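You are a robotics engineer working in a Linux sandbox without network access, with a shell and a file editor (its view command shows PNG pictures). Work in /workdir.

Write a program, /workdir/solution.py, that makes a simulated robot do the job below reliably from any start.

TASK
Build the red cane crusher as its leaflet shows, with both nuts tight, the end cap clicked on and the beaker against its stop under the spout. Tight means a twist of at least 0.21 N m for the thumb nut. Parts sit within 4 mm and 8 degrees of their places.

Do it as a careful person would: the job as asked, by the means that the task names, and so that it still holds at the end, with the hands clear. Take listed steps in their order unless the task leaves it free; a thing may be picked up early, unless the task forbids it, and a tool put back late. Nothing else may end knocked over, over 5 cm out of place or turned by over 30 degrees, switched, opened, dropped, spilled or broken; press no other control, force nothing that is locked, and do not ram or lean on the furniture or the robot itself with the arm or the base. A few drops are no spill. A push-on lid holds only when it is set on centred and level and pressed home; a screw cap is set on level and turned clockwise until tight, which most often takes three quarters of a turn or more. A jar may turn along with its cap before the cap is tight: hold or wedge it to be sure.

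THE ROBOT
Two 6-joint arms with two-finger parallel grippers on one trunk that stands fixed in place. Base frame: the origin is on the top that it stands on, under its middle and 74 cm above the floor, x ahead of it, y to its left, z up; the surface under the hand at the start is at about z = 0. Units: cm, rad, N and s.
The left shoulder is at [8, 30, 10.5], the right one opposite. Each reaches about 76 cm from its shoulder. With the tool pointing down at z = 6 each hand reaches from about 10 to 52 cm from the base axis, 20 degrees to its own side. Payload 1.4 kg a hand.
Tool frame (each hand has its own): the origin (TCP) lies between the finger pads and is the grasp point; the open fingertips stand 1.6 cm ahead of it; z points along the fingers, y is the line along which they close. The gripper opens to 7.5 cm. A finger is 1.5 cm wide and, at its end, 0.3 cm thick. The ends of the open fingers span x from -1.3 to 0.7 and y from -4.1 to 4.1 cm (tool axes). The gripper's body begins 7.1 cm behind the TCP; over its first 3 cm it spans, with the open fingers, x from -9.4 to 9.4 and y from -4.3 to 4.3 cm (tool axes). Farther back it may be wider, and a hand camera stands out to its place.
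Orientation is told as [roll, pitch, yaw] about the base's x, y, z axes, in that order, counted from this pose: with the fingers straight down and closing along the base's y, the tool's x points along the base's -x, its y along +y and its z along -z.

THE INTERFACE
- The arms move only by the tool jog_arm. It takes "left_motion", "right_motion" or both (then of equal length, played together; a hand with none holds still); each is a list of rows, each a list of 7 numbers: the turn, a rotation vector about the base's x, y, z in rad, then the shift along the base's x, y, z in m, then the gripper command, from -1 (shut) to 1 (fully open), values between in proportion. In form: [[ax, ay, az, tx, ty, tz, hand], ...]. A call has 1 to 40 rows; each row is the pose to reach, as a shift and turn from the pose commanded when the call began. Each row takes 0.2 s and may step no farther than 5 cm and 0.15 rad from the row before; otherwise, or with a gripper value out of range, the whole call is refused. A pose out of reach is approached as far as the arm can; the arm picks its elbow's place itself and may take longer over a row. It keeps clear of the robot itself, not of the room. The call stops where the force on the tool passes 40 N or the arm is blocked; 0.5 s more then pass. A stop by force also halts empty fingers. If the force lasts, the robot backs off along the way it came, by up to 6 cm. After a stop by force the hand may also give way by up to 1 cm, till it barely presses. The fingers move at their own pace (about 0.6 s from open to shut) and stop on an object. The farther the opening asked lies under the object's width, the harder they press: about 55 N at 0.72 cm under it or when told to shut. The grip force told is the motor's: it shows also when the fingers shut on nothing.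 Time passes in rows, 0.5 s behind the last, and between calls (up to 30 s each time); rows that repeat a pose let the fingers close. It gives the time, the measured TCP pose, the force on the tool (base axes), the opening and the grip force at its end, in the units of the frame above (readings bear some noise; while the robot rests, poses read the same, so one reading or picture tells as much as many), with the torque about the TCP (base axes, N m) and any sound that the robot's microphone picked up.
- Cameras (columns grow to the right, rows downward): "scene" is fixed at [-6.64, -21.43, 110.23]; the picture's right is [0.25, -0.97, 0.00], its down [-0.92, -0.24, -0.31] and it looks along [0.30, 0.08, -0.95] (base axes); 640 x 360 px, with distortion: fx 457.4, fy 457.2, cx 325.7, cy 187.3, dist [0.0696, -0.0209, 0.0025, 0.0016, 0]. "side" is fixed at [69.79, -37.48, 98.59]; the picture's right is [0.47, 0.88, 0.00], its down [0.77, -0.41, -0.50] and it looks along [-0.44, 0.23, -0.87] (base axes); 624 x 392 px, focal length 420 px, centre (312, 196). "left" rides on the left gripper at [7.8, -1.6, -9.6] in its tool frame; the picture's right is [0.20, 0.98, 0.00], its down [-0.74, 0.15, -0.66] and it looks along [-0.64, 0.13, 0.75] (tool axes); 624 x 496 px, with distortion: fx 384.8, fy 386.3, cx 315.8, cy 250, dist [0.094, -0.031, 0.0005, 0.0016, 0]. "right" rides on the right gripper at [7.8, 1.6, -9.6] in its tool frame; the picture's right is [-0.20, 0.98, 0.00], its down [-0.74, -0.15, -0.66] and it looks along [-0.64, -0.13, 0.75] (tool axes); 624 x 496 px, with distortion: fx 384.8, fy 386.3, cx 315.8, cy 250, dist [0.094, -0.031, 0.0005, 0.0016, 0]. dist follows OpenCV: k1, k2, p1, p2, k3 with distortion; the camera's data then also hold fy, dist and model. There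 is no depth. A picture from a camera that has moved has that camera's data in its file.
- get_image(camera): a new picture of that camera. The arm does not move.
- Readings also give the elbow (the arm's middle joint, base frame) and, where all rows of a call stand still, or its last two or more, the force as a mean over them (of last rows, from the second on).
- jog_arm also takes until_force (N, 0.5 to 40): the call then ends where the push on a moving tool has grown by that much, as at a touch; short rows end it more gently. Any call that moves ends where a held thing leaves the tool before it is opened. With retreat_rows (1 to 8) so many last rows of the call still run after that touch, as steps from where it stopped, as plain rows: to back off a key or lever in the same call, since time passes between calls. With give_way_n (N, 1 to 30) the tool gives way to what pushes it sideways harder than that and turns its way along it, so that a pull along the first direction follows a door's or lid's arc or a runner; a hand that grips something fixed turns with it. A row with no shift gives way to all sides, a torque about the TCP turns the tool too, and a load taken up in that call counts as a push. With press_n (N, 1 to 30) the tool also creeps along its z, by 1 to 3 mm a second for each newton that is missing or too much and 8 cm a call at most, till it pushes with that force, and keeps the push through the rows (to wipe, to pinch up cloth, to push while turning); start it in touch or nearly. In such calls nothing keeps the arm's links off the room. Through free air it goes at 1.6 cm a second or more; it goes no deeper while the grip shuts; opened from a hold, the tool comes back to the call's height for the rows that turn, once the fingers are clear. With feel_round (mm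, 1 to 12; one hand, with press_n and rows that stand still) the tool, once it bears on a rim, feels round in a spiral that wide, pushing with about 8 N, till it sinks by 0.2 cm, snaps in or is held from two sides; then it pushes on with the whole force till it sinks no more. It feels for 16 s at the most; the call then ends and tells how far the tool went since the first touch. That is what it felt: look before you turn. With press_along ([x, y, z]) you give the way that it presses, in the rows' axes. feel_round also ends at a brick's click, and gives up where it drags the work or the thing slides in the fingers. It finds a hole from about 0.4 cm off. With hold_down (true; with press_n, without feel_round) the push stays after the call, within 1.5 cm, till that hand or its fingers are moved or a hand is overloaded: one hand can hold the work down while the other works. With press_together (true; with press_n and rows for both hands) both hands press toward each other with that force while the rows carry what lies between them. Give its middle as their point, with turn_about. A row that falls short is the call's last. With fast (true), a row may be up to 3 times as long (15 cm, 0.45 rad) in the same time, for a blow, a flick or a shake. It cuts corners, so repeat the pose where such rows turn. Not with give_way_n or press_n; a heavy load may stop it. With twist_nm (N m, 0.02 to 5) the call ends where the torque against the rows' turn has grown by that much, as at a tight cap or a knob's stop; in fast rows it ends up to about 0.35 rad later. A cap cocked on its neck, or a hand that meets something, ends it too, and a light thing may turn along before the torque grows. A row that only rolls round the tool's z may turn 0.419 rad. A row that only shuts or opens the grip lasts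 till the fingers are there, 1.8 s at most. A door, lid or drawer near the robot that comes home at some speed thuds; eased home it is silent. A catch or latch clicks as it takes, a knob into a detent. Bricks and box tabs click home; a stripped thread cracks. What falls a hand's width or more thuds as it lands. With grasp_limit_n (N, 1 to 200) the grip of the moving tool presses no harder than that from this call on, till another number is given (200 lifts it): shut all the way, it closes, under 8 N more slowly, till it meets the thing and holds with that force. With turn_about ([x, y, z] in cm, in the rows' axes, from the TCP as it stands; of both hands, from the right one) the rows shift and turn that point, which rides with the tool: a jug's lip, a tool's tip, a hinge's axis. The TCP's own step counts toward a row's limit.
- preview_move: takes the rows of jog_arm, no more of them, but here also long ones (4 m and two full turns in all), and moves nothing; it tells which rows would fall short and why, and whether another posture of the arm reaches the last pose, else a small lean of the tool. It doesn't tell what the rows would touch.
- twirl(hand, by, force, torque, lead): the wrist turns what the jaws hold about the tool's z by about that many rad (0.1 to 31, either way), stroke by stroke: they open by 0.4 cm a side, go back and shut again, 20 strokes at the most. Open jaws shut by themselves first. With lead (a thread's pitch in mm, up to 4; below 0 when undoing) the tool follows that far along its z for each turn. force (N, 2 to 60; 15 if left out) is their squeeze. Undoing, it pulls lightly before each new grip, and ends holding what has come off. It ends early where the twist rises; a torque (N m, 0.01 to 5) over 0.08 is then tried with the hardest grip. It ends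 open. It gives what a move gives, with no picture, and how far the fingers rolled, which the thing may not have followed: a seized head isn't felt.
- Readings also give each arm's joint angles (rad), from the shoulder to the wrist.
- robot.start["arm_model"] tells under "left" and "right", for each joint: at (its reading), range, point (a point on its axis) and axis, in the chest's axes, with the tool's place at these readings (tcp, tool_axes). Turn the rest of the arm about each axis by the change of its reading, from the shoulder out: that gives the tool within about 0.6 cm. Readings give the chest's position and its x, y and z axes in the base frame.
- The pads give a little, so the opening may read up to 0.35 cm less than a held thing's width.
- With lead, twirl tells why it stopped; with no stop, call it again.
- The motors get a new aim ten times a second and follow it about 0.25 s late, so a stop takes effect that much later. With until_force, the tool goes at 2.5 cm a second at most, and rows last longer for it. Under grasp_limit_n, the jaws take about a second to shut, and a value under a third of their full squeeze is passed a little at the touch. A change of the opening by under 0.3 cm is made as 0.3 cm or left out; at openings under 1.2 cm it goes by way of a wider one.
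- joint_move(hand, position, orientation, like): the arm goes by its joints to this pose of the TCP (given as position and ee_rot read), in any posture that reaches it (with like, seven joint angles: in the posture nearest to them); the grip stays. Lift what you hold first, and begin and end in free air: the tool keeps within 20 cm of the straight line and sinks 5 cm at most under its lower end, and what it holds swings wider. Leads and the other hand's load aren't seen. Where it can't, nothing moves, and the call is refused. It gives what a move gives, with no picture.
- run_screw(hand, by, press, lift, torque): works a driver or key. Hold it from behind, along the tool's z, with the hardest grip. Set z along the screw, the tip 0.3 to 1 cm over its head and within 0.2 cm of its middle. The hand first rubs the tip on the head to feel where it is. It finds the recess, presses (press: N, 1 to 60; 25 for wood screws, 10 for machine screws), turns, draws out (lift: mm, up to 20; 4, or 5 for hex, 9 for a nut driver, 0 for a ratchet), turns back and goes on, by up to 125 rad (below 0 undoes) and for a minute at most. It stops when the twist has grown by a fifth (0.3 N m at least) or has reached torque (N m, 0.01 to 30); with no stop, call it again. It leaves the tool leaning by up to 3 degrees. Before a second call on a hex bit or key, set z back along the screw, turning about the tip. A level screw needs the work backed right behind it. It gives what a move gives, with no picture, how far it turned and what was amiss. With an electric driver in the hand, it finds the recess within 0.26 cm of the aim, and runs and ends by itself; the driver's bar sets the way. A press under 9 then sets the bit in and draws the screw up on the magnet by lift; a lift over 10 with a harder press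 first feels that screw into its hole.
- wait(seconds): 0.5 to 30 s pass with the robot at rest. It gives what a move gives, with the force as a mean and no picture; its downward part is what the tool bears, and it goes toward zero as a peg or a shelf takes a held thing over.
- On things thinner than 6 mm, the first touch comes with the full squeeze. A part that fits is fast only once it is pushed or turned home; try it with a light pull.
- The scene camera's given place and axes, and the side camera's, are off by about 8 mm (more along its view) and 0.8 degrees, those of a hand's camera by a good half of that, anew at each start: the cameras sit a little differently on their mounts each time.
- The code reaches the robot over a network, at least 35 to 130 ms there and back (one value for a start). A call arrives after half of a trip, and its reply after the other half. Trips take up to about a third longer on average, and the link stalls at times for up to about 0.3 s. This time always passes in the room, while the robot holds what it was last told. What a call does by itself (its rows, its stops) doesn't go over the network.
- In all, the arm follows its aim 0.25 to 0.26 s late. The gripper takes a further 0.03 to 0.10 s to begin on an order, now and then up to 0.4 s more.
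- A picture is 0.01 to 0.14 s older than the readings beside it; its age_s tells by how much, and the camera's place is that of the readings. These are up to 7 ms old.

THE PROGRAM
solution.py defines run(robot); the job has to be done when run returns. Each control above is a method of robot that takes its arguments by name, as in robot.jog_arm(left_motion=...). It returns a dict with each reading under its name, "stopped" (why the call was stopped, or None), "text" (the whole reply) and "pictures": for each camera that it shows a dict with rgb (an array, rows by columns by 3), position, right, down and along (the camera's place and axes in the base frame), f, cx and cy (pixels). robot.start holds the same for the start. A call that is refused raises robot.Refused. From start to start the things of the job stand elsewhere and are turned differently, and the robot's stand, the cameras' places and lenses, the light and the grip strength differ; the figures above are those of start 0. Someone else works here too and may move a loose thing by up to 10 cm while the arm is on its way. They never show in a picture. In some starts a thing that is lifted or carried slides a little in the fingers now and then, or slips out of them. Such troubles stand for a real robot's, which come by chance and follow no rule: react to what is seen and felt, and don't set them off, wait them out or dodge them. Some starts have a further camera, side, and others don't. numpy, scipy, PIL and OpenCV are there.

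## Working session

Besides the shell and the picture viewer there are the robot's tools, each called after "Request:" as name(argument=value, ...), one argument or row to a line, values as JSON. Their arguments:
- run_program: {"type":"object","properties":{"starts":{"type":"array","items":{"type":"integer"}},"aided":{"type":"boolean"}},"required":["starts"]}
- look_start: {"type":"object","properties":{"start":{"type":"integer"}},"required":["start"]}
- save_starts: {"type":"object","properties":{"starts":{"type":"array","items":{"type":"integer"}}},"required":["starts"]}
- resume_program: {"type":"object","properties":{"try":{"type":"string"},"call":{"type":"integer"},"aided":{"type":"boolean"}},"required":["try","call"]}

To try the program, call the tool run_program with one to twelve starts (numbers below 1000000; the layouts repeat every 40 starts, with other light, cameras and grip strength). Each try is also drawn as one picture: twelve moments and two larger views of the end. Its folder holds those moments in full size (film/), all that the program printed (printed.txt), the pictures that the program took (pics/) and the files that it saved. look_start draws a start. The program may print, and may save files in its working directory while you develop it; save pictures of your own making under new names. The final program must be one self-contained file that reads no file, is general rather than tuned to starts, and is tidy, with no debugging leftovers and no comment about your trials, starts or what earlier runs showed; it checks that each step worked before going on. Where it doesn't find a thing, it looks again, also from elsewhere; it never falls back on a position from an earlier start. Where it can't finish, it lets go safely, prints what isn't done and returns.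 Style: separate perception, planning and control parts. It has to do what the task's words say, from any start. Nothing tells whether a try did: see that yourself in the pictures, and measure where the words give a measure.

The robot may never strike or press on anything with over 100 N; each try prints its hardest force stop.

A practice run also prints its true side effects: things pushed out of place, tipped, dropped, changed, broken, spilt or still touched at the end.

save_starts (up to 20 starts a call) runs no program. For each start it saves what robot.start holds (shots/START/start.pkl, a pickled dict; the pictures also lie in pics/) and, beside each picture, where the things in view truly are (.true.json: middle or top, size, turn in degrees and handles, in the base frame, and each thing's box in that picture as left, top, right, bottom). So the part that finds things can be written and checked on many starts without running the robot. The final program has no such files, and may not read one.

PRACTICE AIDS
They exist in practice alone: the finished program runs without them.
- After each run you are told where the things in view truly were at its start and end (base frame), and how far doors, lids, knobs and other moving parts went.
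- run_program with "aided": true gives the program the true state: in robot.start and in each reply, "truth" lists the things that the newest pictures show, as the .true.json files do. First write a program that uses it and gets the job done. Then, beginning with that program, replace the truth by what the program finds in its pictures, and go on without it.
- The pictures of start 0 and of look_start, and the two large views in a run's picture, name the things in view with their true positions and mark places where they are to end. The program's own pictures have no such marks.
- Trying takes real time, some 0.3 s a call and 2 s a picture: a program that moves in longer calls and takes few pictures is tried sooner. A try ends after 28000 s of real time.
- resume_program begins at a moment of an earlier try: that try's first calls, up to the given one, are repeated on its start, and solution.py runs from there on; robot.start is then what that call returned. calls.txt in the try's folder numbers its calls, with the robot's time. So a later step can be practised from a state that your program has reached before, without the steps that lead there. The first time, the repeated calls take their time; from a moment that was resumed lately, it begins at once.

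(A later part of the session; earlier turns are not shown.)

```bash
cd /workdir; ls runs/*/guard.pkl; ls -t tmp/q*.py | head -12; grep -l guard.pkl tmp/*.py; cat tmp/e12.py; cat > tmp/q38.py <<'E'
import sys;sys.path.insert(0,'/workdir/dev')
from lib import *
S,V=ck_scene('037_start61/ck_*_s11');M=models()
for h in HANDS: M[h].values=V[h];print(h,M[h].foot()[:3,3])
part=S.loose(BUSH)[0];print(part.middle(),part.frame.at[2,2]);solids=S.solids([part])
yaws,leans,rolls,rises=lattice(np.arange(36)*np.pi/18,np.arange(-67.5,68,7.5)*DEG,(-.6,-.4,-0.2,0,0.2,.4,.6),(0,0.3,0.6)).T
axes=rot_about(Z,yaws)@rot_about(Y,leans)@rot_about(X,rolls)@TOOL_DOWN
tools=pose(part.middle()-.9*axes[...,2],axes);tools[:,2,3]+=rises
for h in HANDS:
    q=M[h].joints_for(tools);ok=M[h].room(q)>.018
    sp=Space(M[h],hand_balls(h,3.0),solids);g=sp.clearance(q[ok],3,SLOPE)
    sp2=Space(M[h],hand_balls(h,3.0),[],floor=-9);g2=sp2.clearance(q[ok],5,SLOPE)
    print(h,ok.sum(),(g>-.3).sum())
    for k in np.argsort(-np.where(g>-.3,g2,-99))[:14]: print('  g %.2f body %.2f'%(g[k],g2[k]),np.r_[yaws[ok][k],leans[ok][k],rolls[ok][k]]/DEG,rises[ok][k],'room %.2f'%M[h].room(q[ok][k]))
E
python3 tmp/q38.py
```

```text
runs/030_start22/guard.pkl
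tmp/q37.py
tmp/q36.py
tmp/q35.py
tmp/q34.py
tmp/q33.py
tmp/q32.py
tmp/q31.py
tmp/q30.py
tmp/q25.py
tmp/q24.py
tmp/q23.py
tmp/q22.py
tmp/e9.py
tmp/g1.py
def run(robot):
    D=Driver(robot);A=D.drawn;home={h:D.read(h) for h in HANDS};out=[]
    def rows(h,q,w):
        r=step_between(A[h].tool(home[h]),A[h].tool(np.array(q)));return np.c_[r[:,:3],r[:,3:]/100,np.full(len(r),2*w/7.5-1)].tolist()
    for h,depth,g,b,z,q,w in pickle.load(open('/workdir/tmp/cand12.pkl','rb')):
        o=OTHER[h];q=q[-2:][::-1];far=q[0]+[0,.25,-.6,-.2,0,0];q=np.r_[np.linspace(far,q[0],9),q[1:]];up=home[h]-[0,.1,0,.2,0,0]
        Q={h:np.r_[[home[h]]*4,np.linspace(home[h],up,3)[1:],np.linspace(up,q[0],9)[1:],q[1:]]};Q[o]=np.r_[np.linspace(home[o],PARK,5)[1:],[PARK]*(len(Q[h])-4)]
        try: t=robot.preview_move(**{k+'_motion':rows(k,v,w if k==h else 7.5) for k,v in Q.items()})['text']
        except robot.Refused as e: t='refused '+str(e)
        out.append((h,depth,g,b,z,len(Q[h]),t))
    pickle.dump(out,open('prev.pkl','wb'))
left [ 5.37 30.3  10.67]
right [  6.47 -30.3   10.46]
[13.39 28.66  0.85] -0.9999999999999999
left 8049 52
  g -0.19 body 0.48 [30.   22.5  22.92] 0.3 room 0.33
  g 0.11 body 0.47 [20.   22.5  22.92] 0.6 room 0.32
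  g 0.10 body 0.47 [30.   22.5  22.92] 0.6 room 0.31
  g -0.12 body 0.44 [20.   15.   34.38] 0.6 room 0.29
  g -0.12 body 0.40 [30.   15.   34.38] 0.6 room 0.27
  g -0.12 body 0.39 [10.   15.   34.38] 0.6 room 0.30
  g -0.12 body 0.33 [300.    15.   -34.38] 0.6 room 0.26
  g -0.19 body 0.33 [20.   22.5  22.92] 0.3 room 0.33
  g -0.12 body 0.33 [40.   15.   34.38] 0.6 room 0.26
  g -0.19 body 0.31 [40.   22.5  22.92] 0.3 room 0.32
  g 0.05 body 0.24 [40.   22.5  22.92] 0.6 room 0.31
  g -0.12 body 0.24 [290.    15.   -34.38] 0.6 room 0.25
  g -0.16 body 0.23 [40.   30.   11.46] 0.3 room 0.35
  g 0.13 body 0.23 [40.   30.   11.46] 0.6 room 0.33
right 2134 9
  g 0.14 body 0.44 [330.    30.    11.46] 0.6 room 0.19
  g -0.16 body 0.14 [330.    30.    11.46] 0.3 room 0.19
  g 0.07 body 0.07 [320.  30.   0.] 0.3 room 0.02
  g 0.06 body 0.06 [330.    22.5   11.46] 0.6 room 0.20
  g -0.23 body -0.23 [320.  30.   0.] 0.0 room 0.04
  g -0.24 body -0.24 [330.    22.5   11.46] 0.3 room 0.20
  g -0.25 body -0.25 [350.    22.5   22.92] 0.6 room 0.33
  g -0.25 body -0.25 [340.    22.5   22.92] 0.6 room 0.31
  g -0.25 body -0.25 [330.    22.5   22.92] 0.6 room 0.12
  g -1.24 body -0.45 [350.    30.    22.92] 0.0 room 0.35
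  g -0.94 body -0.15 [350.    30.    22.92] 0.3 room 0.34
  g -0.64 body 0.15 [350.    30.    22.92] 0.6 room 0.33
  g -1.96 body -1.08 [350.    30.    34.38] 0.0 room 0.36
  g -1.91 body -0.79 [350.    30.    34.38] 0.3 room 0.36
```

```bash
cd /workdir; cat tmp/g1.py | head -60; cat >> tmp/q38.py <<'E'
C=[];rng=np.random.default_rng(0)
for h in HANDS:
    q=M[h].joints_for(tools);ok=M[h].room(q)>.018;T=tools[ok];q=q[ok];P=np.c_[yaws/DEG,leans/DEG,rolls/DEG,rises][ok]
    g=Space(M[h],hand_balls(h,3.0),solids).clearance(q,3,SLOPE);sp2=Space(M[h],hand_balls(h,3.0),[],floor=-9);g2=sp2.clearance(q,5,SLOPE)
    pts,r=M[h].balls(q,hand_balls(h,3.0));low=(pts[...,2]-r).min(1)
    good=np.flatnonzero((low>-.1)&(g2>-2.2));good=good[np.argsort(-g2[good])];good=np.r_[good[:14],rng.permutation(good[14:])[:36 if h=='left' else 16]].astype(int)
    for k in good:
        way=sp2.way_out(q[k],4,rng)[::-1]
        if sp2.clearance(way[0])[0]<2: continue
        home=np.array([0,.438,1.239+.0,1.461,1.566,0]);
        try: path=sp2.path(PARK,way[0],rng)
        except Trouble: continue
        C.append((h,g[k],g2[k],P[k],M[h].read_joints(np.array(path)),M[h].read_joints(np.array(way))))
print(len(C));pickle.dump(C,open('/workdir/tmp/cand61.pkl','wb'))
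E
python3 tmp/q38.py | tail -1
cat > tmp/e13.py <<'E'
def run(robot):
    D=Driver(robot);A=D.drawn;home={h:D.read(h) for h in HANDS};out=[]
    def rows(h,q,w):
        r=step_between(A[h].tool(home[h]),A[h].tool(np.array(q)));return np.c_[r[:,:3],r[:,3:]/100,np.full(len(r),2*w/7.5-1)].tolist()
    def along(way,n):
        way=np.array(way);d=np.r_[0,np.cumsum(travel_between(way[1:],way[:-1])+1e-6)];u=np.linspace(0,d[-1],n+1)[1:];return np.stack([np.interp(u,d,way[:,j]) for j in range(6)],1)
    for i,(h,g,g2,P,path,way) in enumerate(pickle.load(open('/workdir/tmp/cand61.pkl','rb'))):
      for j,park in enumerate([PARK,PARK+[-.7,0,0,0,0,0],PARK+[-.7,.5,-.2,0,0,0]] if h=='right' else [PARK]):
        o=OTHER[h]
        Q={h:np.r_[along([home[h],PARK],6),along(path,14),along(way,20)]};Q[o]=np.r_[along([home[o],park],8),[park]*32]
        try: t=robot.preview_move(**{k+'_motion':rows(k,v,3.0 if k==h else 7.5) for k,v in Q.items()})['text']
        except robot.Refused as e: t='refused '+str(e)
        out.append((i,j,Q,t))
    pickle.dump(out,open('prev.pkl','wb'))
E
./mk.sh tmp/e13.py
```

```text
exec(open('dev/lib.py').read())
import re,collections
G=pickle.load(open('runs/030_start22/guard.pkl','rb'));A=NOM
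print(collections.Counter(re.sub(r'\d+','N',(re.findall(r'\(row \d+: ([^;(]*)',t) or [t[:30]])[0]) for _,_,_,t in G))
hit=[];free=[]
for h,Q,home,t in G:
    o=OTHER[h];q=Q[h];qo=Q.get(o,np.tile(home[o],(40,1)))
    m=re.findall(r'(\w+) hand would fall short: row ([\d, ]+) \(row (\d+): ([^;]*); short by ([\d.]+) cm and ([\d.]+)',t)
    if t.startswith('refused'): continue
    first=min([int(x[2]) for x in m]+[41])
    free+=[(h,q[k],qo[k]) for k in range(max(first-4,10),first-1)]
    for who,_,k,why,cm,rad in m:
        k=int(k)-1
        if k+1==first and 'meet' in why and k>0 and float(rad)<.3:
            a,b=(q,qo) if who==h else (qo,q)
            hit.append((who,a[k],b[k],'body' in why,float(cm),a[k-1],b[k-1]))
pickle.dump((hit,free),open('tmp/guard.pkl','wb'));print(len(hit),len(free))
names=['plateL','plateR','footL','footR','midfoot','mast','head','bar']
def parts(h):
    r=hand_balls(h,7.5);n=len(FINGER_BALLS)*2
    return r,['finger']*n+['palm']*20+['motor']*4+['knob']+['stalk']*6+['cam']+['j5']*2+['fore']*len(LINK_BALLS[2])+['upper']*len(LINK_BALLS[1])
def table(h,q,qo):
    r,nm=parts(h);P,R=A[h].balls(q,r);nm=np.array(nm);out={}
    for s,n in zip(TRUNK,names):
        d=s.distance(P)-R
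        for g in set(nm)-{'upper'}: out[g,n[:-1] if n[-1] in 'LR' else n]=min(out.get((g,n[:-1] if n[-1] in 'LR' else n),99),d[nm==g].min())
    D=norm(P[:,None]-P)-R[:,None]-R
    for g in set(nm)-{'upper','fore'}: out[g,'upper']=D[nm==g][:,nm=='upper'].min()
    r2,nm2=parts(OTHER[h]);P2,R2=A[OTHER[h]].balls(qo,r2);nm2=np.array(nm2);D=norm(P[:,None]-P2)-R[:,None]-R2
    two={(g,k):D[nm==g][:,nm2==k].min() for g in set(nm) for k in set(nm2)}
    return out,two
if __name__=='__main__':
  for body in (True,False):
    res=collections.defaultdict(list)
    for h,q,qo,b,cm,qb,qob in hit:
        if b==body and cm<2.5:
            t=table(h,q,qo)[0 if body else 1];k=min(t,key=t.get);res[tuple(map(str,k if body else sorted(k)))].append(t[k])
    for k,v in sorted(res.items(),key=lambda kv:-len(kv[1])): print(k,len(v),np.percentile(v,[0,25,50,75,100]).round(1))
80
```

Request:
run_program(
  starts=[61],
  aided=true,
)

```text
start 61: the program ran to its end; ended at 14 s after 140 calls; force stops 0; side effects: none; picture: runs/038_start61/film.png
truly, at the start (base frame, cm): crusher base middle [30.0, -7.0, 9.3], turned -90.0 degrees; juice beaker middle [42.1, 18.6, 3.6], turned -72.0 degrees; brass bush middle [18.8, 18.2, 2.1], turned 75.0 degrees; brass bush middle [41.0, 28.8, 2.1], turned -151.0 degrees; brass bush middle [18.7, 41.5, 0.9], turned -150.0 degrees; brass bush middle [13.3, 29.1, 0.9], turned -116.0 degrees; brass bush middle [17.9, 10.0, 2.1], turned 65.0 degrees; brass bush middle [49.1, 27.4, 1.0], turned 120.0 degrees; long roll middle [39.8, 9.7, 8.4], turned -70.0 degrees; short roll middle [31.0, 21.0, 6.9], turned -116.0 degrees; short roll middle [37.8, 35.9, 6.9], turned -55.0 degrees; spacer sleeve middle [31.4, -46.3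, 5.4], turned -100.0 degrees; spacer sleeve middle [30.4, -52.0, 5.4], turned -100.0 degrees; top plate middle [39.6, -42.4, 2.6], turned -100.0 degrees; gear middle [17.6, -24.1, 1.9], turned 131.0 degrees; gear middle [26.0, -39.0, 2.2], turned -100.0 degrees
truly, at the end (base frame, cm): crusher base middle [30.0, -7.0, 9.3], turned -90.0 degrees; juice beaker middle [42.1, 18.6, 3.6], turned -72.0 degrees; brass bush middle [18.8, 18.2, 2.1], turned 75.0 degrees; brass bush middle [41.0, 28.8, 2.1], turned -151.0 degrees; brass bush middle [18.7, 41.5, 0.9], turned -150.0 degrees; brass bush middle [13.3, 29.1, 0.9], turned -116.0 degrees; brass bush middle [17.9, 10.0, 2.1], turned 65.0 degrees; brass bush middle [49.1, 27.4, 1.0], turned 120.0 degrees; long roll middle [39.8, 9.7, 8.4], turned -70.0 degrees; short roll middle [31.0, 21.0, 6.9], turned -116.0 degrees; short roll middle [37.8, 35.9, 6.9], turned -55.0 degrees; spacer sleeve middle [31.4, -46.3, 5.4], turned -100.0 degrees; spacer sleeve middle [30.4, -52.0, 5.4], turned -100.0 degrees; top plate middle [39.6, -42.4, 2.6], turned -100.0 degrees; gear middle [17.6, -24.1, 1.9], turned 131.0 degrees; gear middle [26.0, -39.0, 2.2], turned -100.0 degrees
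```

```bash
cd /workdir; python3 - <<'E'
import pickle,re,numpy as np
np.set_printoptions(precision=1,suppress=True,linewidth=200)
C=pickle.load(open('/workdir/tmp/cand61.pkl','rb'));O=pickle.load(open('/workdir/runs/038_start61/prev.pkl','rb'))
print(O[0][3][:400])
R={}
for i,j,Q,t in O:
    m=re.findall(r'(\w+) hand would fall short: row ([\d, ]+) \(row (\d+): ([^;]*); short by ([\d.]+) cm and ([\d.]+)',t)
    R.setdefault(i,[]).append(' '.join(f'{w[0]}{k}:{why[-9:]} {cm}' for w,rows,k,why,cm,rad in m) or ('OK' if not t.startswith('refused') else t[:30]))
for i in sorted(R,key=lambda i:(C[i][0],-C[i][2])): print(C[i][0][0],'%.1f %.1f'%(C[i][1],C[i][2]),C[i][3],' | '.join(R[i]))
E
```

```text
every row is in reach
l -0.4 0.9 [20.  22.5 34.4  0.6] OK
l -0.4 0.6 [10.  22.5 34.4  0.6] OK
l -0.4 0.6 [30.  22.5 34.4  0.6] OK
l -0.6 0.5 [30.  30.  22.9  0.6] OK
l -0.6 0.5 [20.  30.  22.9  0.6] OK
l 0.1 0.5 [20.  22.5 22.9  0.6] OK
l 0.1 0.5 [30.  22.5 22.9  0.6] OK
l -0.4 0.4 [300.   22.5 -34.4   0.6] OK
l -0.4 0.4 [40.  22.5 34.4  0.6] OK
l -0.6 0.3 [40.  30.  22.9  0.6] OK
l -0.4 0.3 [290.   22.5 -34.4   0.6] OK
l -0.4 0.3 [50.  22.5 34.4  0.6] OK
l -0.4 0.3 [270.   22.5 -34.4   0.6] OK
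l -0.4 0.3 [70.  22.5 34.4  0.6] l39:ot's body 0.4
l -0.4 0.2 [280.   22.5 -34.4   0.6] OK
l -0.2 0.2 [40.  30.  11.5  0.3] OK
l -0.4 -0.0 [260.   22.5 -34.4   0.6] OK
l -0.3 -0.3 [40.  15.  22.9  0.6] OK
l -0.4 -0.4 [250.   22.5 -34.4   0.6] l38:ot's body 0.4
l -0.9 -0.4 [50.  37.5  0.   0.3] OK
l -0.5 -0.5 [310.   22.5 -34.4   0.6] OK
l -1.2 -0.7 [60.  37.5  0.   0. ] l38:ot's body 0.3
l -0.8 -0.8 [240.   22.5 -34.4   0.6] l35:ot's body 0.6
l -1.0 -1.0 [10.  15.  22.9  0.6] OK
l -1.0 -1.0 [10.   0.  34.4  0.6] OK
l -1.1 -1.1 [50.   7.5 22.9  0.6] l39:ot's body 0.4
l -1.1 -1.1 [70.  30.  11.5  0.3] l37:ot's body 0.5
l -1.1 -1.1 [70.  30.  11.5  0.6] l36:ot's body 0.4
l -1.1 -1.1 [70.  15.  22.9  0.6] l33:ot's body 0.4
l -1.1 -1.1 [260.   22.5 -22.9   0.6] l38:ot's body 0.5
l -1.2 -1.2 [60.   7.5 22.9  0.6] l34:ot's body 0.3
l -1.4 -1.4 [270.    7.5 -22.9   0.6] l35:ot's body 0.6
l -1.4 -1.4 [290.   15.  -11.5   0.6] l36:ot's body 0.4
l -1.5 -1.5 [ 0.  30.  22.9  0.6] OK
l -1.5 -1.5 [30.   0.  22.9  0.6] OK
l -1.5 -1.5 [230.    0.  -34.4   0.6] l36:ot's body 0.7
l -1.5 -1.5 [300.    0.  -22.9   0.6] l34:ot's body 0.4
l -1.7 -1.7 [250.   15.  -22.9   0.6] l35:ot's body 0.5
l -1.7 -1.7 [30.  30.   0.   0.3] OK
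l -1.7 -1.7 [220.   22.5 -34.4   0.6] l29:ot's body 0.7
l -1.8 -1.8 [70.  -7.5 22.9  0.6] l35:ot's body 0.8
l -1.8 -1.8 [270.  -15.  -22.9   0.6] l33:ot's body 0.5
l -1.8 -1.8 [30.  22.5  0.   0.3] OK
l -1.8 -1.8 [250.  -15.  -22.9   0.6] l35:ot's body 0.8
l -1.9 -1.9 [60.  15.  11.5  0.3] l34:ot's body 0.5
l -1.9 -1.9 [100.   30.   22.9   0.6] l32:ot's body 0.4
l -1.9 -1.9 [ 0.  15.  22.9  0.6] OK
l -2.0 -2.0 [30.   7.5  0.   0.6] l39:ot's body 0.5
l -2.2 -2.2 [280.  -30.  -22.9   0.6] l32:ot's body 0.3
l -2.2 -2.2 [50.   7.5 11.5  0.6] l36:ot's body 0.5
r -1.2 0.5 [330.   37.5  11.5   0.6] r40:ot's body 0.4 | r40:ot's body 0.4 | r40:ot's body 0.4
r -0.6 0.5 [320.   37.5   0.    0.6] r39:ot's body 0.5 | r39:ot's body 0.5 | r39:ot's body 0.5
r -0.9 0.5 [320.   37.5   0.    0.3] r39:ot's body 0.3 | r39:ot's body 0.3 | r39:ot's body 0.3
r 0.1 0.4 [330.   30.   11.5   0.6] r39:other arm 0.5 | r37:other arm 0.4 | r40:ot's body 0.6
r -1.2 0.3 [320.   37.5   0.    0. ] r40:ot's body 0.5 | r40:ot's body 0.5 | r40:ot's body 0.5
r -1.5 0.3 [330.   37.5  11.5   0.3] OK | OK | OK
r -0.6 0.1 [350.   30.   22.9   0.6] OK | OK | OK
r -0.6 0.1 [330.   30.   22.9   0.6] r38:other arm 0.7 | r36:other arm 0.4 | r38:ot's body 0.7
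r -0.6 0.1 [340.   30.   22.9   0.6] OK | r40:other arm 0.3 | OK
r -0.2 0.1 [330.   30.   11.5   0.3] r39:other arm 0.6 | r37:other arm 0.5 | r40:ot's body 0.6
r 0.1 0.1 [320.   30.    0.    0.3] r38:ot's body 0.6 | r38:ot's body 0.6 | r38:ot's body 0.6
r 0.1 0.1 [330.   22.5  11.5   0.6] r25:other arm 0.3 | r22:other arm 0.5 | r38:other arm 0.3
r -0.2 -0.2 [320.  30.   0.   0.] r39:ot's body 0.4 | r39:ot's body 0.4 | r39:ot's body 0.4
r -0.2 -0.2 [330.   22.5  11.5   0.3] r31:other arm 0.4 | r28:other arm 0.3 | r38:ot's body 0.5
r -0.3 -0.3 [330.   22.5  22.9   0.6] r33:other arm 0.6 | r31:other arm 0.5 | r34:ot's body 0.6
r -0.6 -0.6 [330.   15.   11.5   0.6] r27:other arm 0.5 | r25:other arm 0.6 | r36:other arm 0.7
r -0.9 -0.9 [330.   15.   11.5   0.3] r24:other arm 0.6 | r23:other arm 0.3 | r33:other arm 0.5
r -0.9 -0.9 [350.   15.   22.9   0.6] r31:other arm 0.5 | r27:other arm 0.4 | OK
r -0.9 -0.9 [340.   15.   22.9   0.6] r33:other arm 0.7 | r31:other arm 0.6 | r39:other arm 0.5
r -0.9 -0.9 [330.   15.   22.9   0.6] r28:other arm 0.4 | r27:other arm 1.1 | r31:ot's body 0.5
r -1.0 -1.0 [340.   22.5  34.4   0.6] r38:ot's body 0.6 | r38:ot's body 0.6 | r38:ot's body 0.6
r -1.0 -1.0 [330.   22.5  34.4   0.6] r32:other arm 0.7 | r29:other arm 0.7 | r35:ot's body 0.5
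r -1.6 -1.6 [ 90.  -45.   22.9   0.6] r32:other arm 0.6 | r33:other arm 0.6 | r33:other arm 0.6
r -1.7 -1.7 [ 80.  -45.   22.9   0.6] r32:other arm 0.7 | r34:ot's body 0.7 | r34:ot's body 0.7
r -1.8 -1.8 [340.    7.5  22.9   0.6] r20:other arm 0.6 | r20:other arm 2.7 | r37:ot's body 0.5
r -1.8 -1.8 [330.    7.5  22.9   0.6] r22:other arm 0.7 | r20:other arm 0.4 | r26:ot's body 0.4
r -1.8 -1.8 [350.    7.5  22.9   0.6] r29:other arm 0.5 | r27:other arm 0.4 | r40:other arm 0.8
r -1.9 -1.9 [ 70.  -45.   22.9   0.6] r32:other arm 0.6 | r33:other arm 0.6 | r33:other arm 0.6
r -2.2 -2.2 [ 60.  -37.5  22.9   0.6] r29:other arm 0.6 | r31:other arm 0.3 | r31:other arm 0.3
r -2.2 -2.2 [170.  -45.  -22.9   0.6] r39:ot's body 0.5 | r39:ot's body 0.5 | r39:ot's body 0.5
```

```bash
cd /workdir; cat > tmp/g2.py <<'E'
exec(open('dev/lib.py').read())
import re,collections
A=NOM
hit,free=pickle.load(open('tmp/guard.pkl','rb'));n0=len(hit),len(free)
C=pickle.load(open('/workdir/tmp/cand61.pkl','rb'))
for i,j,Q,t in pickle.load(open('/workdir/runs/038_start61/prev.pkl','rb')):
    h=C[i][0];o=OTHER[h];q,qo=Q[h],Q[o]
    m=re.findall(r'(\w+) hand would fall short: row ([\d, ]+) \(row (\d+): ([^;]*); short by ([\d.]+) cm and ([\d.]+)',t)
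    if t.startswith('refused'): continue
    first=min([int(x[2]) for x in m]+[41])
    free+=[(h,q[k],qo[k]) for k in range(max(first-6,10),first-2+(first==41))]
    for who,_,k,why,cm,rad in m:
        k=int(k)-1
        if k+1==first and 'meet' in why and who==h: hit.append((who,q[k],qo[k],'body' in why,float(cm),q[k-1],qo[k-1]))
print(n0,len(hit),len(free))
names=['plate','plate','foot','foot','midfoot','mast','head','bar','sh','sh']
def parts(h,w):
    r=hand_balls(h,w);n=len(FINGER_BALLS)*2
    return r,['finger']*n+['palm']*20+['motor']*4+['knob']+['stalk']*6+['cam']+['j5']*2+['fore']*len(LINK_BALLS[2])+['upper']*len(LINK_BALLS[1])
def table(h,q,qo,w):
    r,nm=parts(h,w);P,R=A[h].balls(q,r);nm=np.array(nm);out={}
    for s,n in zip(GUARDED,names):
        d=s.distance(P)-R
        if n in('sh','foot'): n+='_own' if s.at[1,3]*SIDE[h]>0 else '_oth'
        for g in set(nm)-{'upper'}: out[str(g),n]=min(out.get((g,n),99),d[nm==g].min())
    D=norm(P[:,None]-P)-R[:,None]-R
    for g in set(nm)-{'upper','fore'}: out[str(g),'upper']=D[nm==g][:,nm=='upper'].min()
    r2,nm2=parts(OTHER[h],7.5);P2,R2=A[OTHER[h]].balls(qo,r2);nm2=np.array(nm2);D=norm(P[:,None]-P2)-R[:,None]-R2
    for g in set(nm): out[str(g),'o_upper']=D[nm==g][:,nm2=='upper'].min();out[str(g),'o_rest']=D[nm==g][:,nm2!='upper'].min()
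    return out
F=[table(h,q,qo,7.5 if k<n0[1] else 3) for k,(h,q,qo) in enumerate(free)];H=[(table(h,q,qo,7.5 if k<n0[0] else 3),b,cm,k>=n0[0]) for k,(h,q,qo,b,cm,_,_) in enumerate(hit) if cm<1.3]
pickle.dump((F,H,n0),open('tmp/g2.pkl','wb'))
G=['finger','palm','motor','knob','stalk','cam','j5','fore'];S=['plate','foot_own','foot_oth','sh_own','sh_oth','midfoot','mast','bar','upper','o_upper','o_rest']
print('least free gaps (1st, 4th)');print('       ',' '.join('%10s'%s for s in S))
for g in G: print('%7s'%g,' '.join('%4.1f/%4.1f '%tuple(np.sort([f.get((g,s),99) for f in F])[[0,3]].clip(-9,9.9)) for s in S))
E
python3 tmp/g2.py
```

```text
(499, 2391) 604 2986
least free gaps (1st, 4th)
             plate   foot_own   foot_oth     sh_own     sh_oth    midfoot       mast        bar      upper    o_upper     o_rest
 finger -1.3/-1.1  -1.2/-0.4  -0.1/ 0.0  -0.8/-0.7  -1.6/-0.8  -1.8/-1.1  -0.6/-0.5  -6.0/-5.5   1.1/ 1.2   0.3/ 0.9  -3.1/-2.1 
   palm  0.1/ 0.7  -0.1/ 1.0   2.9/ 3.8  -1.0/-0.6  -0.2/ 0.5   0.3/ 0.8  -0.3/-0.2  -4.7/-4.1   1.2/ 1.5   1.6/ 2.2  -2.8/-2.5 
  motor  1.7/ 2.5   3.0/ 3.7   4.9/ 6.1  -0.6/ 0.2   2.0/ 2.3  -2.3/-0.7  -1.0/-0.6  -3.5/-2.6   0.5/ 1.3  -0.3/ 2.2  -3.1/-2.5 
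   knob  2.1/ 2.6   1.7/ 3.1   4.4/ 5.2   0.7/ 1.5   1.8/ 2.9   2.2/ 2.9   0.1/ 0.8  -3.1/-2.3   2.2/ 3.1   1.9/ 3.8  -2.4/-1.8 
  stalk -0.5/ 0.9   1.4/ 2.1   2.9/ 4.4  -0.4/ 0.2   2.0/ 2.9  -0.5/-0.0  -0.6/-0.2  -2.5/-2.0   1.2/ 1.5   2.0/ 2.1  -2.5/-1.5 
    cam -1.9/-1.5  -0.9/-0.7   0.9/ 2.1  -1.6/-1.3  -0.7/ 1.7  -2.1/-1.6  -1.8/-1.4  -5.1/-4.2  -1.1/-0.6  -1.0/-0.8  -2.9/-2.6 
     j5  3.1/ 6.3   7.2/ 8.1   4.6/ 5.0   3.4/ 4.3   0.6/ 1.6  -1.9/-1.4  -1.0/-0.3  -4.6/-3.6   4.6/ 5.5  -0.1/ 1.2  -1.1/-0.9 
   fore  8.2/ 8.9   6.4/ 6.7   9.9/ 9.9   2.0/ 2.1   6.6/ 7.9  -1.4/-0.9  -0.3/-0.0  -2.7/-2.1   9.9/ 9.9   5.7/ 6.8  -0.9/-0.3 
```

```bash
cd /workdir; cat > tmp/g3.py <<'E'
import pickle,numpy as np,collections
F,H,n0=pickle.load(open('tmp/g2.pkl','rb'))
def margin(g,s):
    if s in('plate','bar'): return 0
    if s=='upper': return 1.4
    if s.startswith('o_'): return 2.8
    return 1.2
def worst(t,skip=()):
    k=min((k for k in t if k[0] not in skip),key=lambda k:t[k]-margin(*k));return k,t[k]-margin(*k),t[k]
for new in (True,False):
  res=collections.defaultdict(list)
  for t,b,cm,n in H:
    if n==new:
        tt={k:v for k,v in t.items() if k[1].startswith('o_')!=b}
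        k,g,raw=worst(tt,('cam','stalk'));res[b,k].append(g+cm*.5)
  print('new' if new else 'old','hits, cam left out; gap at the boundary')
  for k,v in sorted(res.items(),key=lambda kv:-len(kv[1]))[:16]: print('  ',k,len(v),np.percentile(v,[0,25,50,75,100]).round(1))
res=collections.defaultdict(list)
for t in F[n0[1]:]:
    k,g,raw=worst(t)
    if g<0: res[k].append(g)
print('new free with negative gaps')
for k,v in sorted(res.items(),key=lambda kv:-len(kv[1]))[:16]: print('  ',k,len(v),np.percentile(v,[0,25,50,75,100]).round(1))
E
python3 tmp/g3.py
```

```text
new hits, cam left out; gap at the boundary
   (False, ('finger', 'o_upper')) 39 [0.5 1.7 2.2 3.2 5.2]
   (True, ('finger', 'sh_own')) 21 [-0.3  0.4  0.6  0.7  3.4]
   (True, ('finger', 'foot_oth')) 21 [-1.2 -1.1 -1.  -0.8 -0.4]
   (True, ('finger', 'sh_oth')) 14 [-2.2 -1.5 -0.8 -0.7 -0.2]
   (False, ('palm', 'o_upper')) 5 [1.1 1.3 1.5 3.8 5.8]
   (True, ('finger', 'foot_own')) 2 [-0.4 -0.3 -0.1 -0.   0.1]
   (True, ('palm', 'sh_own')) 1 [-1.3 -1.3 -1.3 -1.3 -1.3]
   (False, ('j5', 'o_upper')) 1 [4.5 4.5 4.5 4.5 4.5]
old hits, cam left out; gap at the boundary
   (True, ('finger', 'sh_own')) 90 [-2.  -1.2 -0.7  1.1  5.4]
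   (False, ('finger', 'o_rest')) 59 [-4.9 -2.9 -2.5 -1.9  4.7]
   (True, ('finger', 'bar')) 44 [-5.1 -2.9 -1.4  0.9  6.1]
   (False, ('fore', 'o_rest')) 43 [-3.7 -2.5 -2.2 -1.6  0.6]
   (True, ('palm', 'sh_own')) 32 [-2.   1.5  4.6  5.7  8.8]
   (False, ('j5', 'o_rest')) 26 [-4.  -3.1 -2.7 -2.4 -0.7]
   (False, ('motor', 'o_rest')) 25 [-6.2 -3.4 -2.7 -2.3  4.6]
   (True, ('finger', 'plate')) 24 [-1.   0.1  1.9  3.7  7.8]
   (True, ('finger', 'mast')) 22 [-2.  -1.7 -1.5 -1.4  1.8]
   (True, ('finger', 'foot_own')) 11 [-2.6 -1.8 -1.2  0.7  6.6]
   (True, ('motor', 'mast')) 9 [-2.2 -1.9 -1.8 -1.6  2.4]
   (False, ('palm', 'o_rest')) 8 [-4.7 -3.8 -2.7 -1.4  0.5]
   (True, ('palm', 'mast')) 7 [-1.6  1.5  6.7  7.2  7.4]
   (True, ('finger', 'midfoot')) 6 [-3.1 -2.3 -2.2 -1.8 -1.3]
   (False, ('finger', 'o_upper')) 5 [-2.6 -2.3 -2.3 -1.8 -1.2]
   (True, ('finger', 'sh_oth')) 4 [-1.6 -1.1  0.6  2.3  2.6]
new free with negative gaps
   ('cam', 'o_upper') 215 [-3.8 -3.  -2.5 -1.8 -0.1]
   ('finger', 'sh_oth') 42 [-2.1 -1.6 -0.8 -0.3 -0. ]
   ('finger', 'foot_oth') 25 [-1.3 -0.8 -0.5 -0.3 -0. ]
   ('cam', 'sh_own') 10 [-2.  -1.1 -0.7 -0.4 -0. ]
   ('finger', 'sh_own') 7 [-0.8 -0.6 -0.3 -0.2 -0.1]
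   ('cam', 'upper') 6 [-0.4 -0.4 -0.3 -0.2 -0.1]
   ('finger', 'foot_own') 5 [-0.9 -0.5 -0.3 -0.2 -0.1]
   ('palm', 'sh_own') 2 [-1.1 -1.  -1.  -0.9 -0.9]
   ('cam', 'bar') 1 [-0.1 -0.1 -0.1 -0.1 -0.1]
```

```bash
cd /workdir; cat >> tmp/g3.py <<'E'
print('hits that only the camera explains')
res=collections.defaultdict(list)
for t,b,cm,n in H:
    tt={k:v for k,v in t.items() if k[1].startswith('o_')!=b}
    if worst(tt,('cam','stalk'))[1]>.9:
        k,g,raw=worst(tt);res[b,k].append(g+cm*.5)
for k,v in sorted(res.items(),key=lambda kv:-len(kv[1]))[:10]: print('  ',k,len(v),np.percentile(v,[0,10,25,50,75,90,100]).round(1))
E
python3 tmp/g3.py | sed -n '/only the camera/,$p'
```

```text
hits that only the camera explains
   (True, ('cam', 'sh_own')) 37 [-2.8 -2.5 -2.3 -1.9 -1.5 -1.2  1.5]
   (False, ('cam', 'o_upper')) 35 [-4.1 -3.9 -3.8 -3.6 -3.3 -2.8 -1.5]
   (True, ('cam', 'upper')) 20 [-2.5 -2.2 -1.7 -1.5 -1.2 -1.1 -1. ]
   (True, ('cam', 'mast')) 10 [-2.8 -2.6 -2.4 -2.3 -1.8 -1.4 -1.3]
   (True, ('finger', 'sh_own')) 7 [1.5 1.7 2.  2.2 2.7 3.  3.4]
   (False, ('finger', 'o_upper')) 7 [1.2 1.3 1.4 1.7 2.2 2.3 2.4]
   (True, ('cam', 'foot_own')) 5 [-2.5 -2.4 -2.3 -2.2 -2.  -1.  -0.3]
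   (False, ('cam', 'o_rest')) 5 [-5.2 -4.5 -3.6 -3.3 -3.2 -2.6 -2.1]
   (True, ('cam', 'plate')) 5 [-0.6  0.1  1.1  1.1  1.4  2.   2.4]
   (True, ('cam', 'midfoot')) 3 [-3.5 -3.2 -2.8 -2.1 -1.9 -1.8 -1.7]
```

```bash
cd /workdir; grep -n "PARK" src/*.py | cut -c1-140; python3 - <<'E'
exec(open('/workdir/dev/sub.py').read())
sub('j_hands','''PARK = np.array([-1.1, -0.3, 1.25, 1.4, 1.57, 0.0])
''','')
sub('b_','''TOOL_DOWN = ''','''PARK = np.array([-1.1, -0.3, 1.25, 1.4, 1.57, 0.0])
TOOL_DOWN = ''')
sub('h_plan','''        self.spaces = {(hand, grip): Space(arms[hand], closing_balls(hand, grip.width), self.solids)
                       for hand in HANDS for grip in self.kind.grips}
''','''        self.arms, self.spaces = arms, {}
        for hand, grip in itertools.product(HANDS, self.kind.grips):
            self.spaces[hand, grip] = self.space(hand, closing_balls(hand, grip.width))

    def space(self, hand, riding):
        """What a hand has to keep clear of, with the upper part of the other arm as it stands when parked."""
        upper = carry(self.arms[OTHER[hand]].frames(PARK)[1], LINK_BALLS[1][:4, :3])
        return Space(self.arms[hand], riding, self.solids, (upper, LINK_BALLS[1][:4, 3] - 2.4))
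''')
sub('h_plan','''            space = Space(self.spaces[hand, self.kind.grips[0]].arm, hand_balls(hand, widths.max() + 0.3), self.solids)
''','''            space = self.space(hand, hand_balls(hand, widths.max() + 0.2))
''')
sub('h_plan','''        yaws, leans, rolls, rises = lattice(np.arange(36) * np.pi / 18, LEANS[15:34], (-0.2, 0, 0.2), (0, 0.3, 0.6)).T
''','''        yaws, leans, rolls, rises = lattice(np.arange(36) * np.pi / 18, LEANS[15:34], np.linspace(-0.4, 0.4, 5),
                                            (0, 0.3, 0.6)).T
''')
E
cat > tmp/q39.py <<'E'
import sys;sys.path.insert(0,'/workdir/dev')
from lib import *
S,V=ck_scene('037_start61/ck_*_s11');M=models()
for h in HANDS: M[h].values=V[h]
for shy in (0,-.6,-1.2):
  for h in HANDS: M[h].start_afresh();M[h].shy[BODY]=shy
  for k in range(3):
    t=time.time()
    try: leg=plan_leg(M,S,SEATS[11])
    except Trouble as e: print(shy,e);break
    T=leg.part.frame.world()@leg.hold;print(shy,leg.hand,leg.grip.slack,round(leg.effort,1),T[:3,3],T[:3,2],T[:3,1],leg.rest is not None,round(time.time()-t,1));M[leg.hand].failed_in.append(M[leg.hand].joints_for(T))
E
python3 tmp/q39.py
```

```text
src/j_hands.py:1:PARK = np.array([-1.1, -0.3, 1.25, 1.4, 1.57, 0.0])
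src/j_hands.py:48:        if travel_between(self.drive.joints(hand), PARK) > 0.1:
src/j_hands.py:49:            self.go(hand, PARK, tidy=False)
src/j_scout.py:61:            postures = {picture.hand: self.arms[picture.hand].true_joints(picture.read), OTHER[picture.hand]: PARK}
0 left 1.6435888830948355 38.0 [13.81 28.44  1.92] [-0.46  0.25 -0.85] [-0.17  0.92  0.36] False 1.2
0 right 1.4547074294552573 38.8 [13.68 28.29  2.21] [-0.33  0.42 -0.85] [0.58 0.8  0.17] False 1.2
0 left 1.6435888830948355 41.1 [13.81 28.44  1.92] [-0.46  0.25 -0.85] [-0.17  0.92  0.36] False 1.2
-0.6 left 1.4182574114108448 29.4 [13.86 28.73  2.21] [-0.52 -0.07 -0.85] [-0.4   0.9   0.17] False 1.2
-0.6 left 1.6036238906063602 30.5 [13.76 28.37  2.22] [-0.41  0.32 -0.85] [-0.01  0.93  0.36] False 1.2
-0.6 left 1.6126981379963905 32.6 [13.84 28.52  2.22] [-0.5   0.16 -0.85] [-0.33  0.87  0.36] False 1.2
-1.2 left 0.0 11.0 [13.8  29.14  2.33] [-0.33 -0.38 -0.87] [-0.75  0.66 -0.  ] True 5.7
-1.2 left 0.0 14.0 [13.8  29.14  2.33] [-0.33 -0.38 -0.87] [-0.75  0.66 -0.  ] True 6.0
-1.2 left 0.0 17.1 [13.8  29.14  2.33] [-0.33 -0.38 -0.87] [-0.75  0.66 -0.  ] True 6.0
```

```bash
cd /workdir && ls && wc -l src/*.py && cat mk.sh fk.sh
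```

```text
__pycache__
bak
build
dev
fk.sh
keep.sh
lg.sh
mk.sh
mont.py
pics
runs
shots
solution.py
src
start0
tmp
tr.sh
   214 src/a_geom.py
   163 src/b_arm.py
   282 src/c_shape.py
   290 src/d_sight.py
   146 src/e_calib.py
   482 src/f_find.py
   155 src/g_track.py
   233 src/h_path.py
   385 src/h_plan.py
   155 src/i_drive.py
   140 src/j_hands.py
   169 src/j_scout.py
   380 src/k_work.py
   180 src/l_build.py
  3374 total
#!/bin/bash
# mk.sh FILE : dev build; the sources, the dev driver and FILE in one file
cd /workdir
(echo "import os;os.environ['OMP_NUM_THREADS']='1';os.environ['OPENBLAS_NUM_THREADS']='1'"; cat src/*.py; echo; cat dev/devrun.py; echo "log=devlog;cv2.setNumThreads(1);np.set_printoptions(precision=2,suppress=True,linewidth=200)"; cat $1) > solution.py
python3 -m py_compile solution.py
#!/bin/bash
# fk.sh [starts] : offline planner harness on two cores
cd /workdir; L=${@:-$(ls tmp/G*.pkl | tr -dc '0-9\n' | sort -n)}
echo $L | tr ' ' '\n' | MALLOC_TRIM_THRESHOLD_=300000000 MALLOC_MMAP_THRESHOLD_=300000000 xargs -P2 -n1 python3 dev/fake.py 2>&1 | sort -n | cut -c1-330
```

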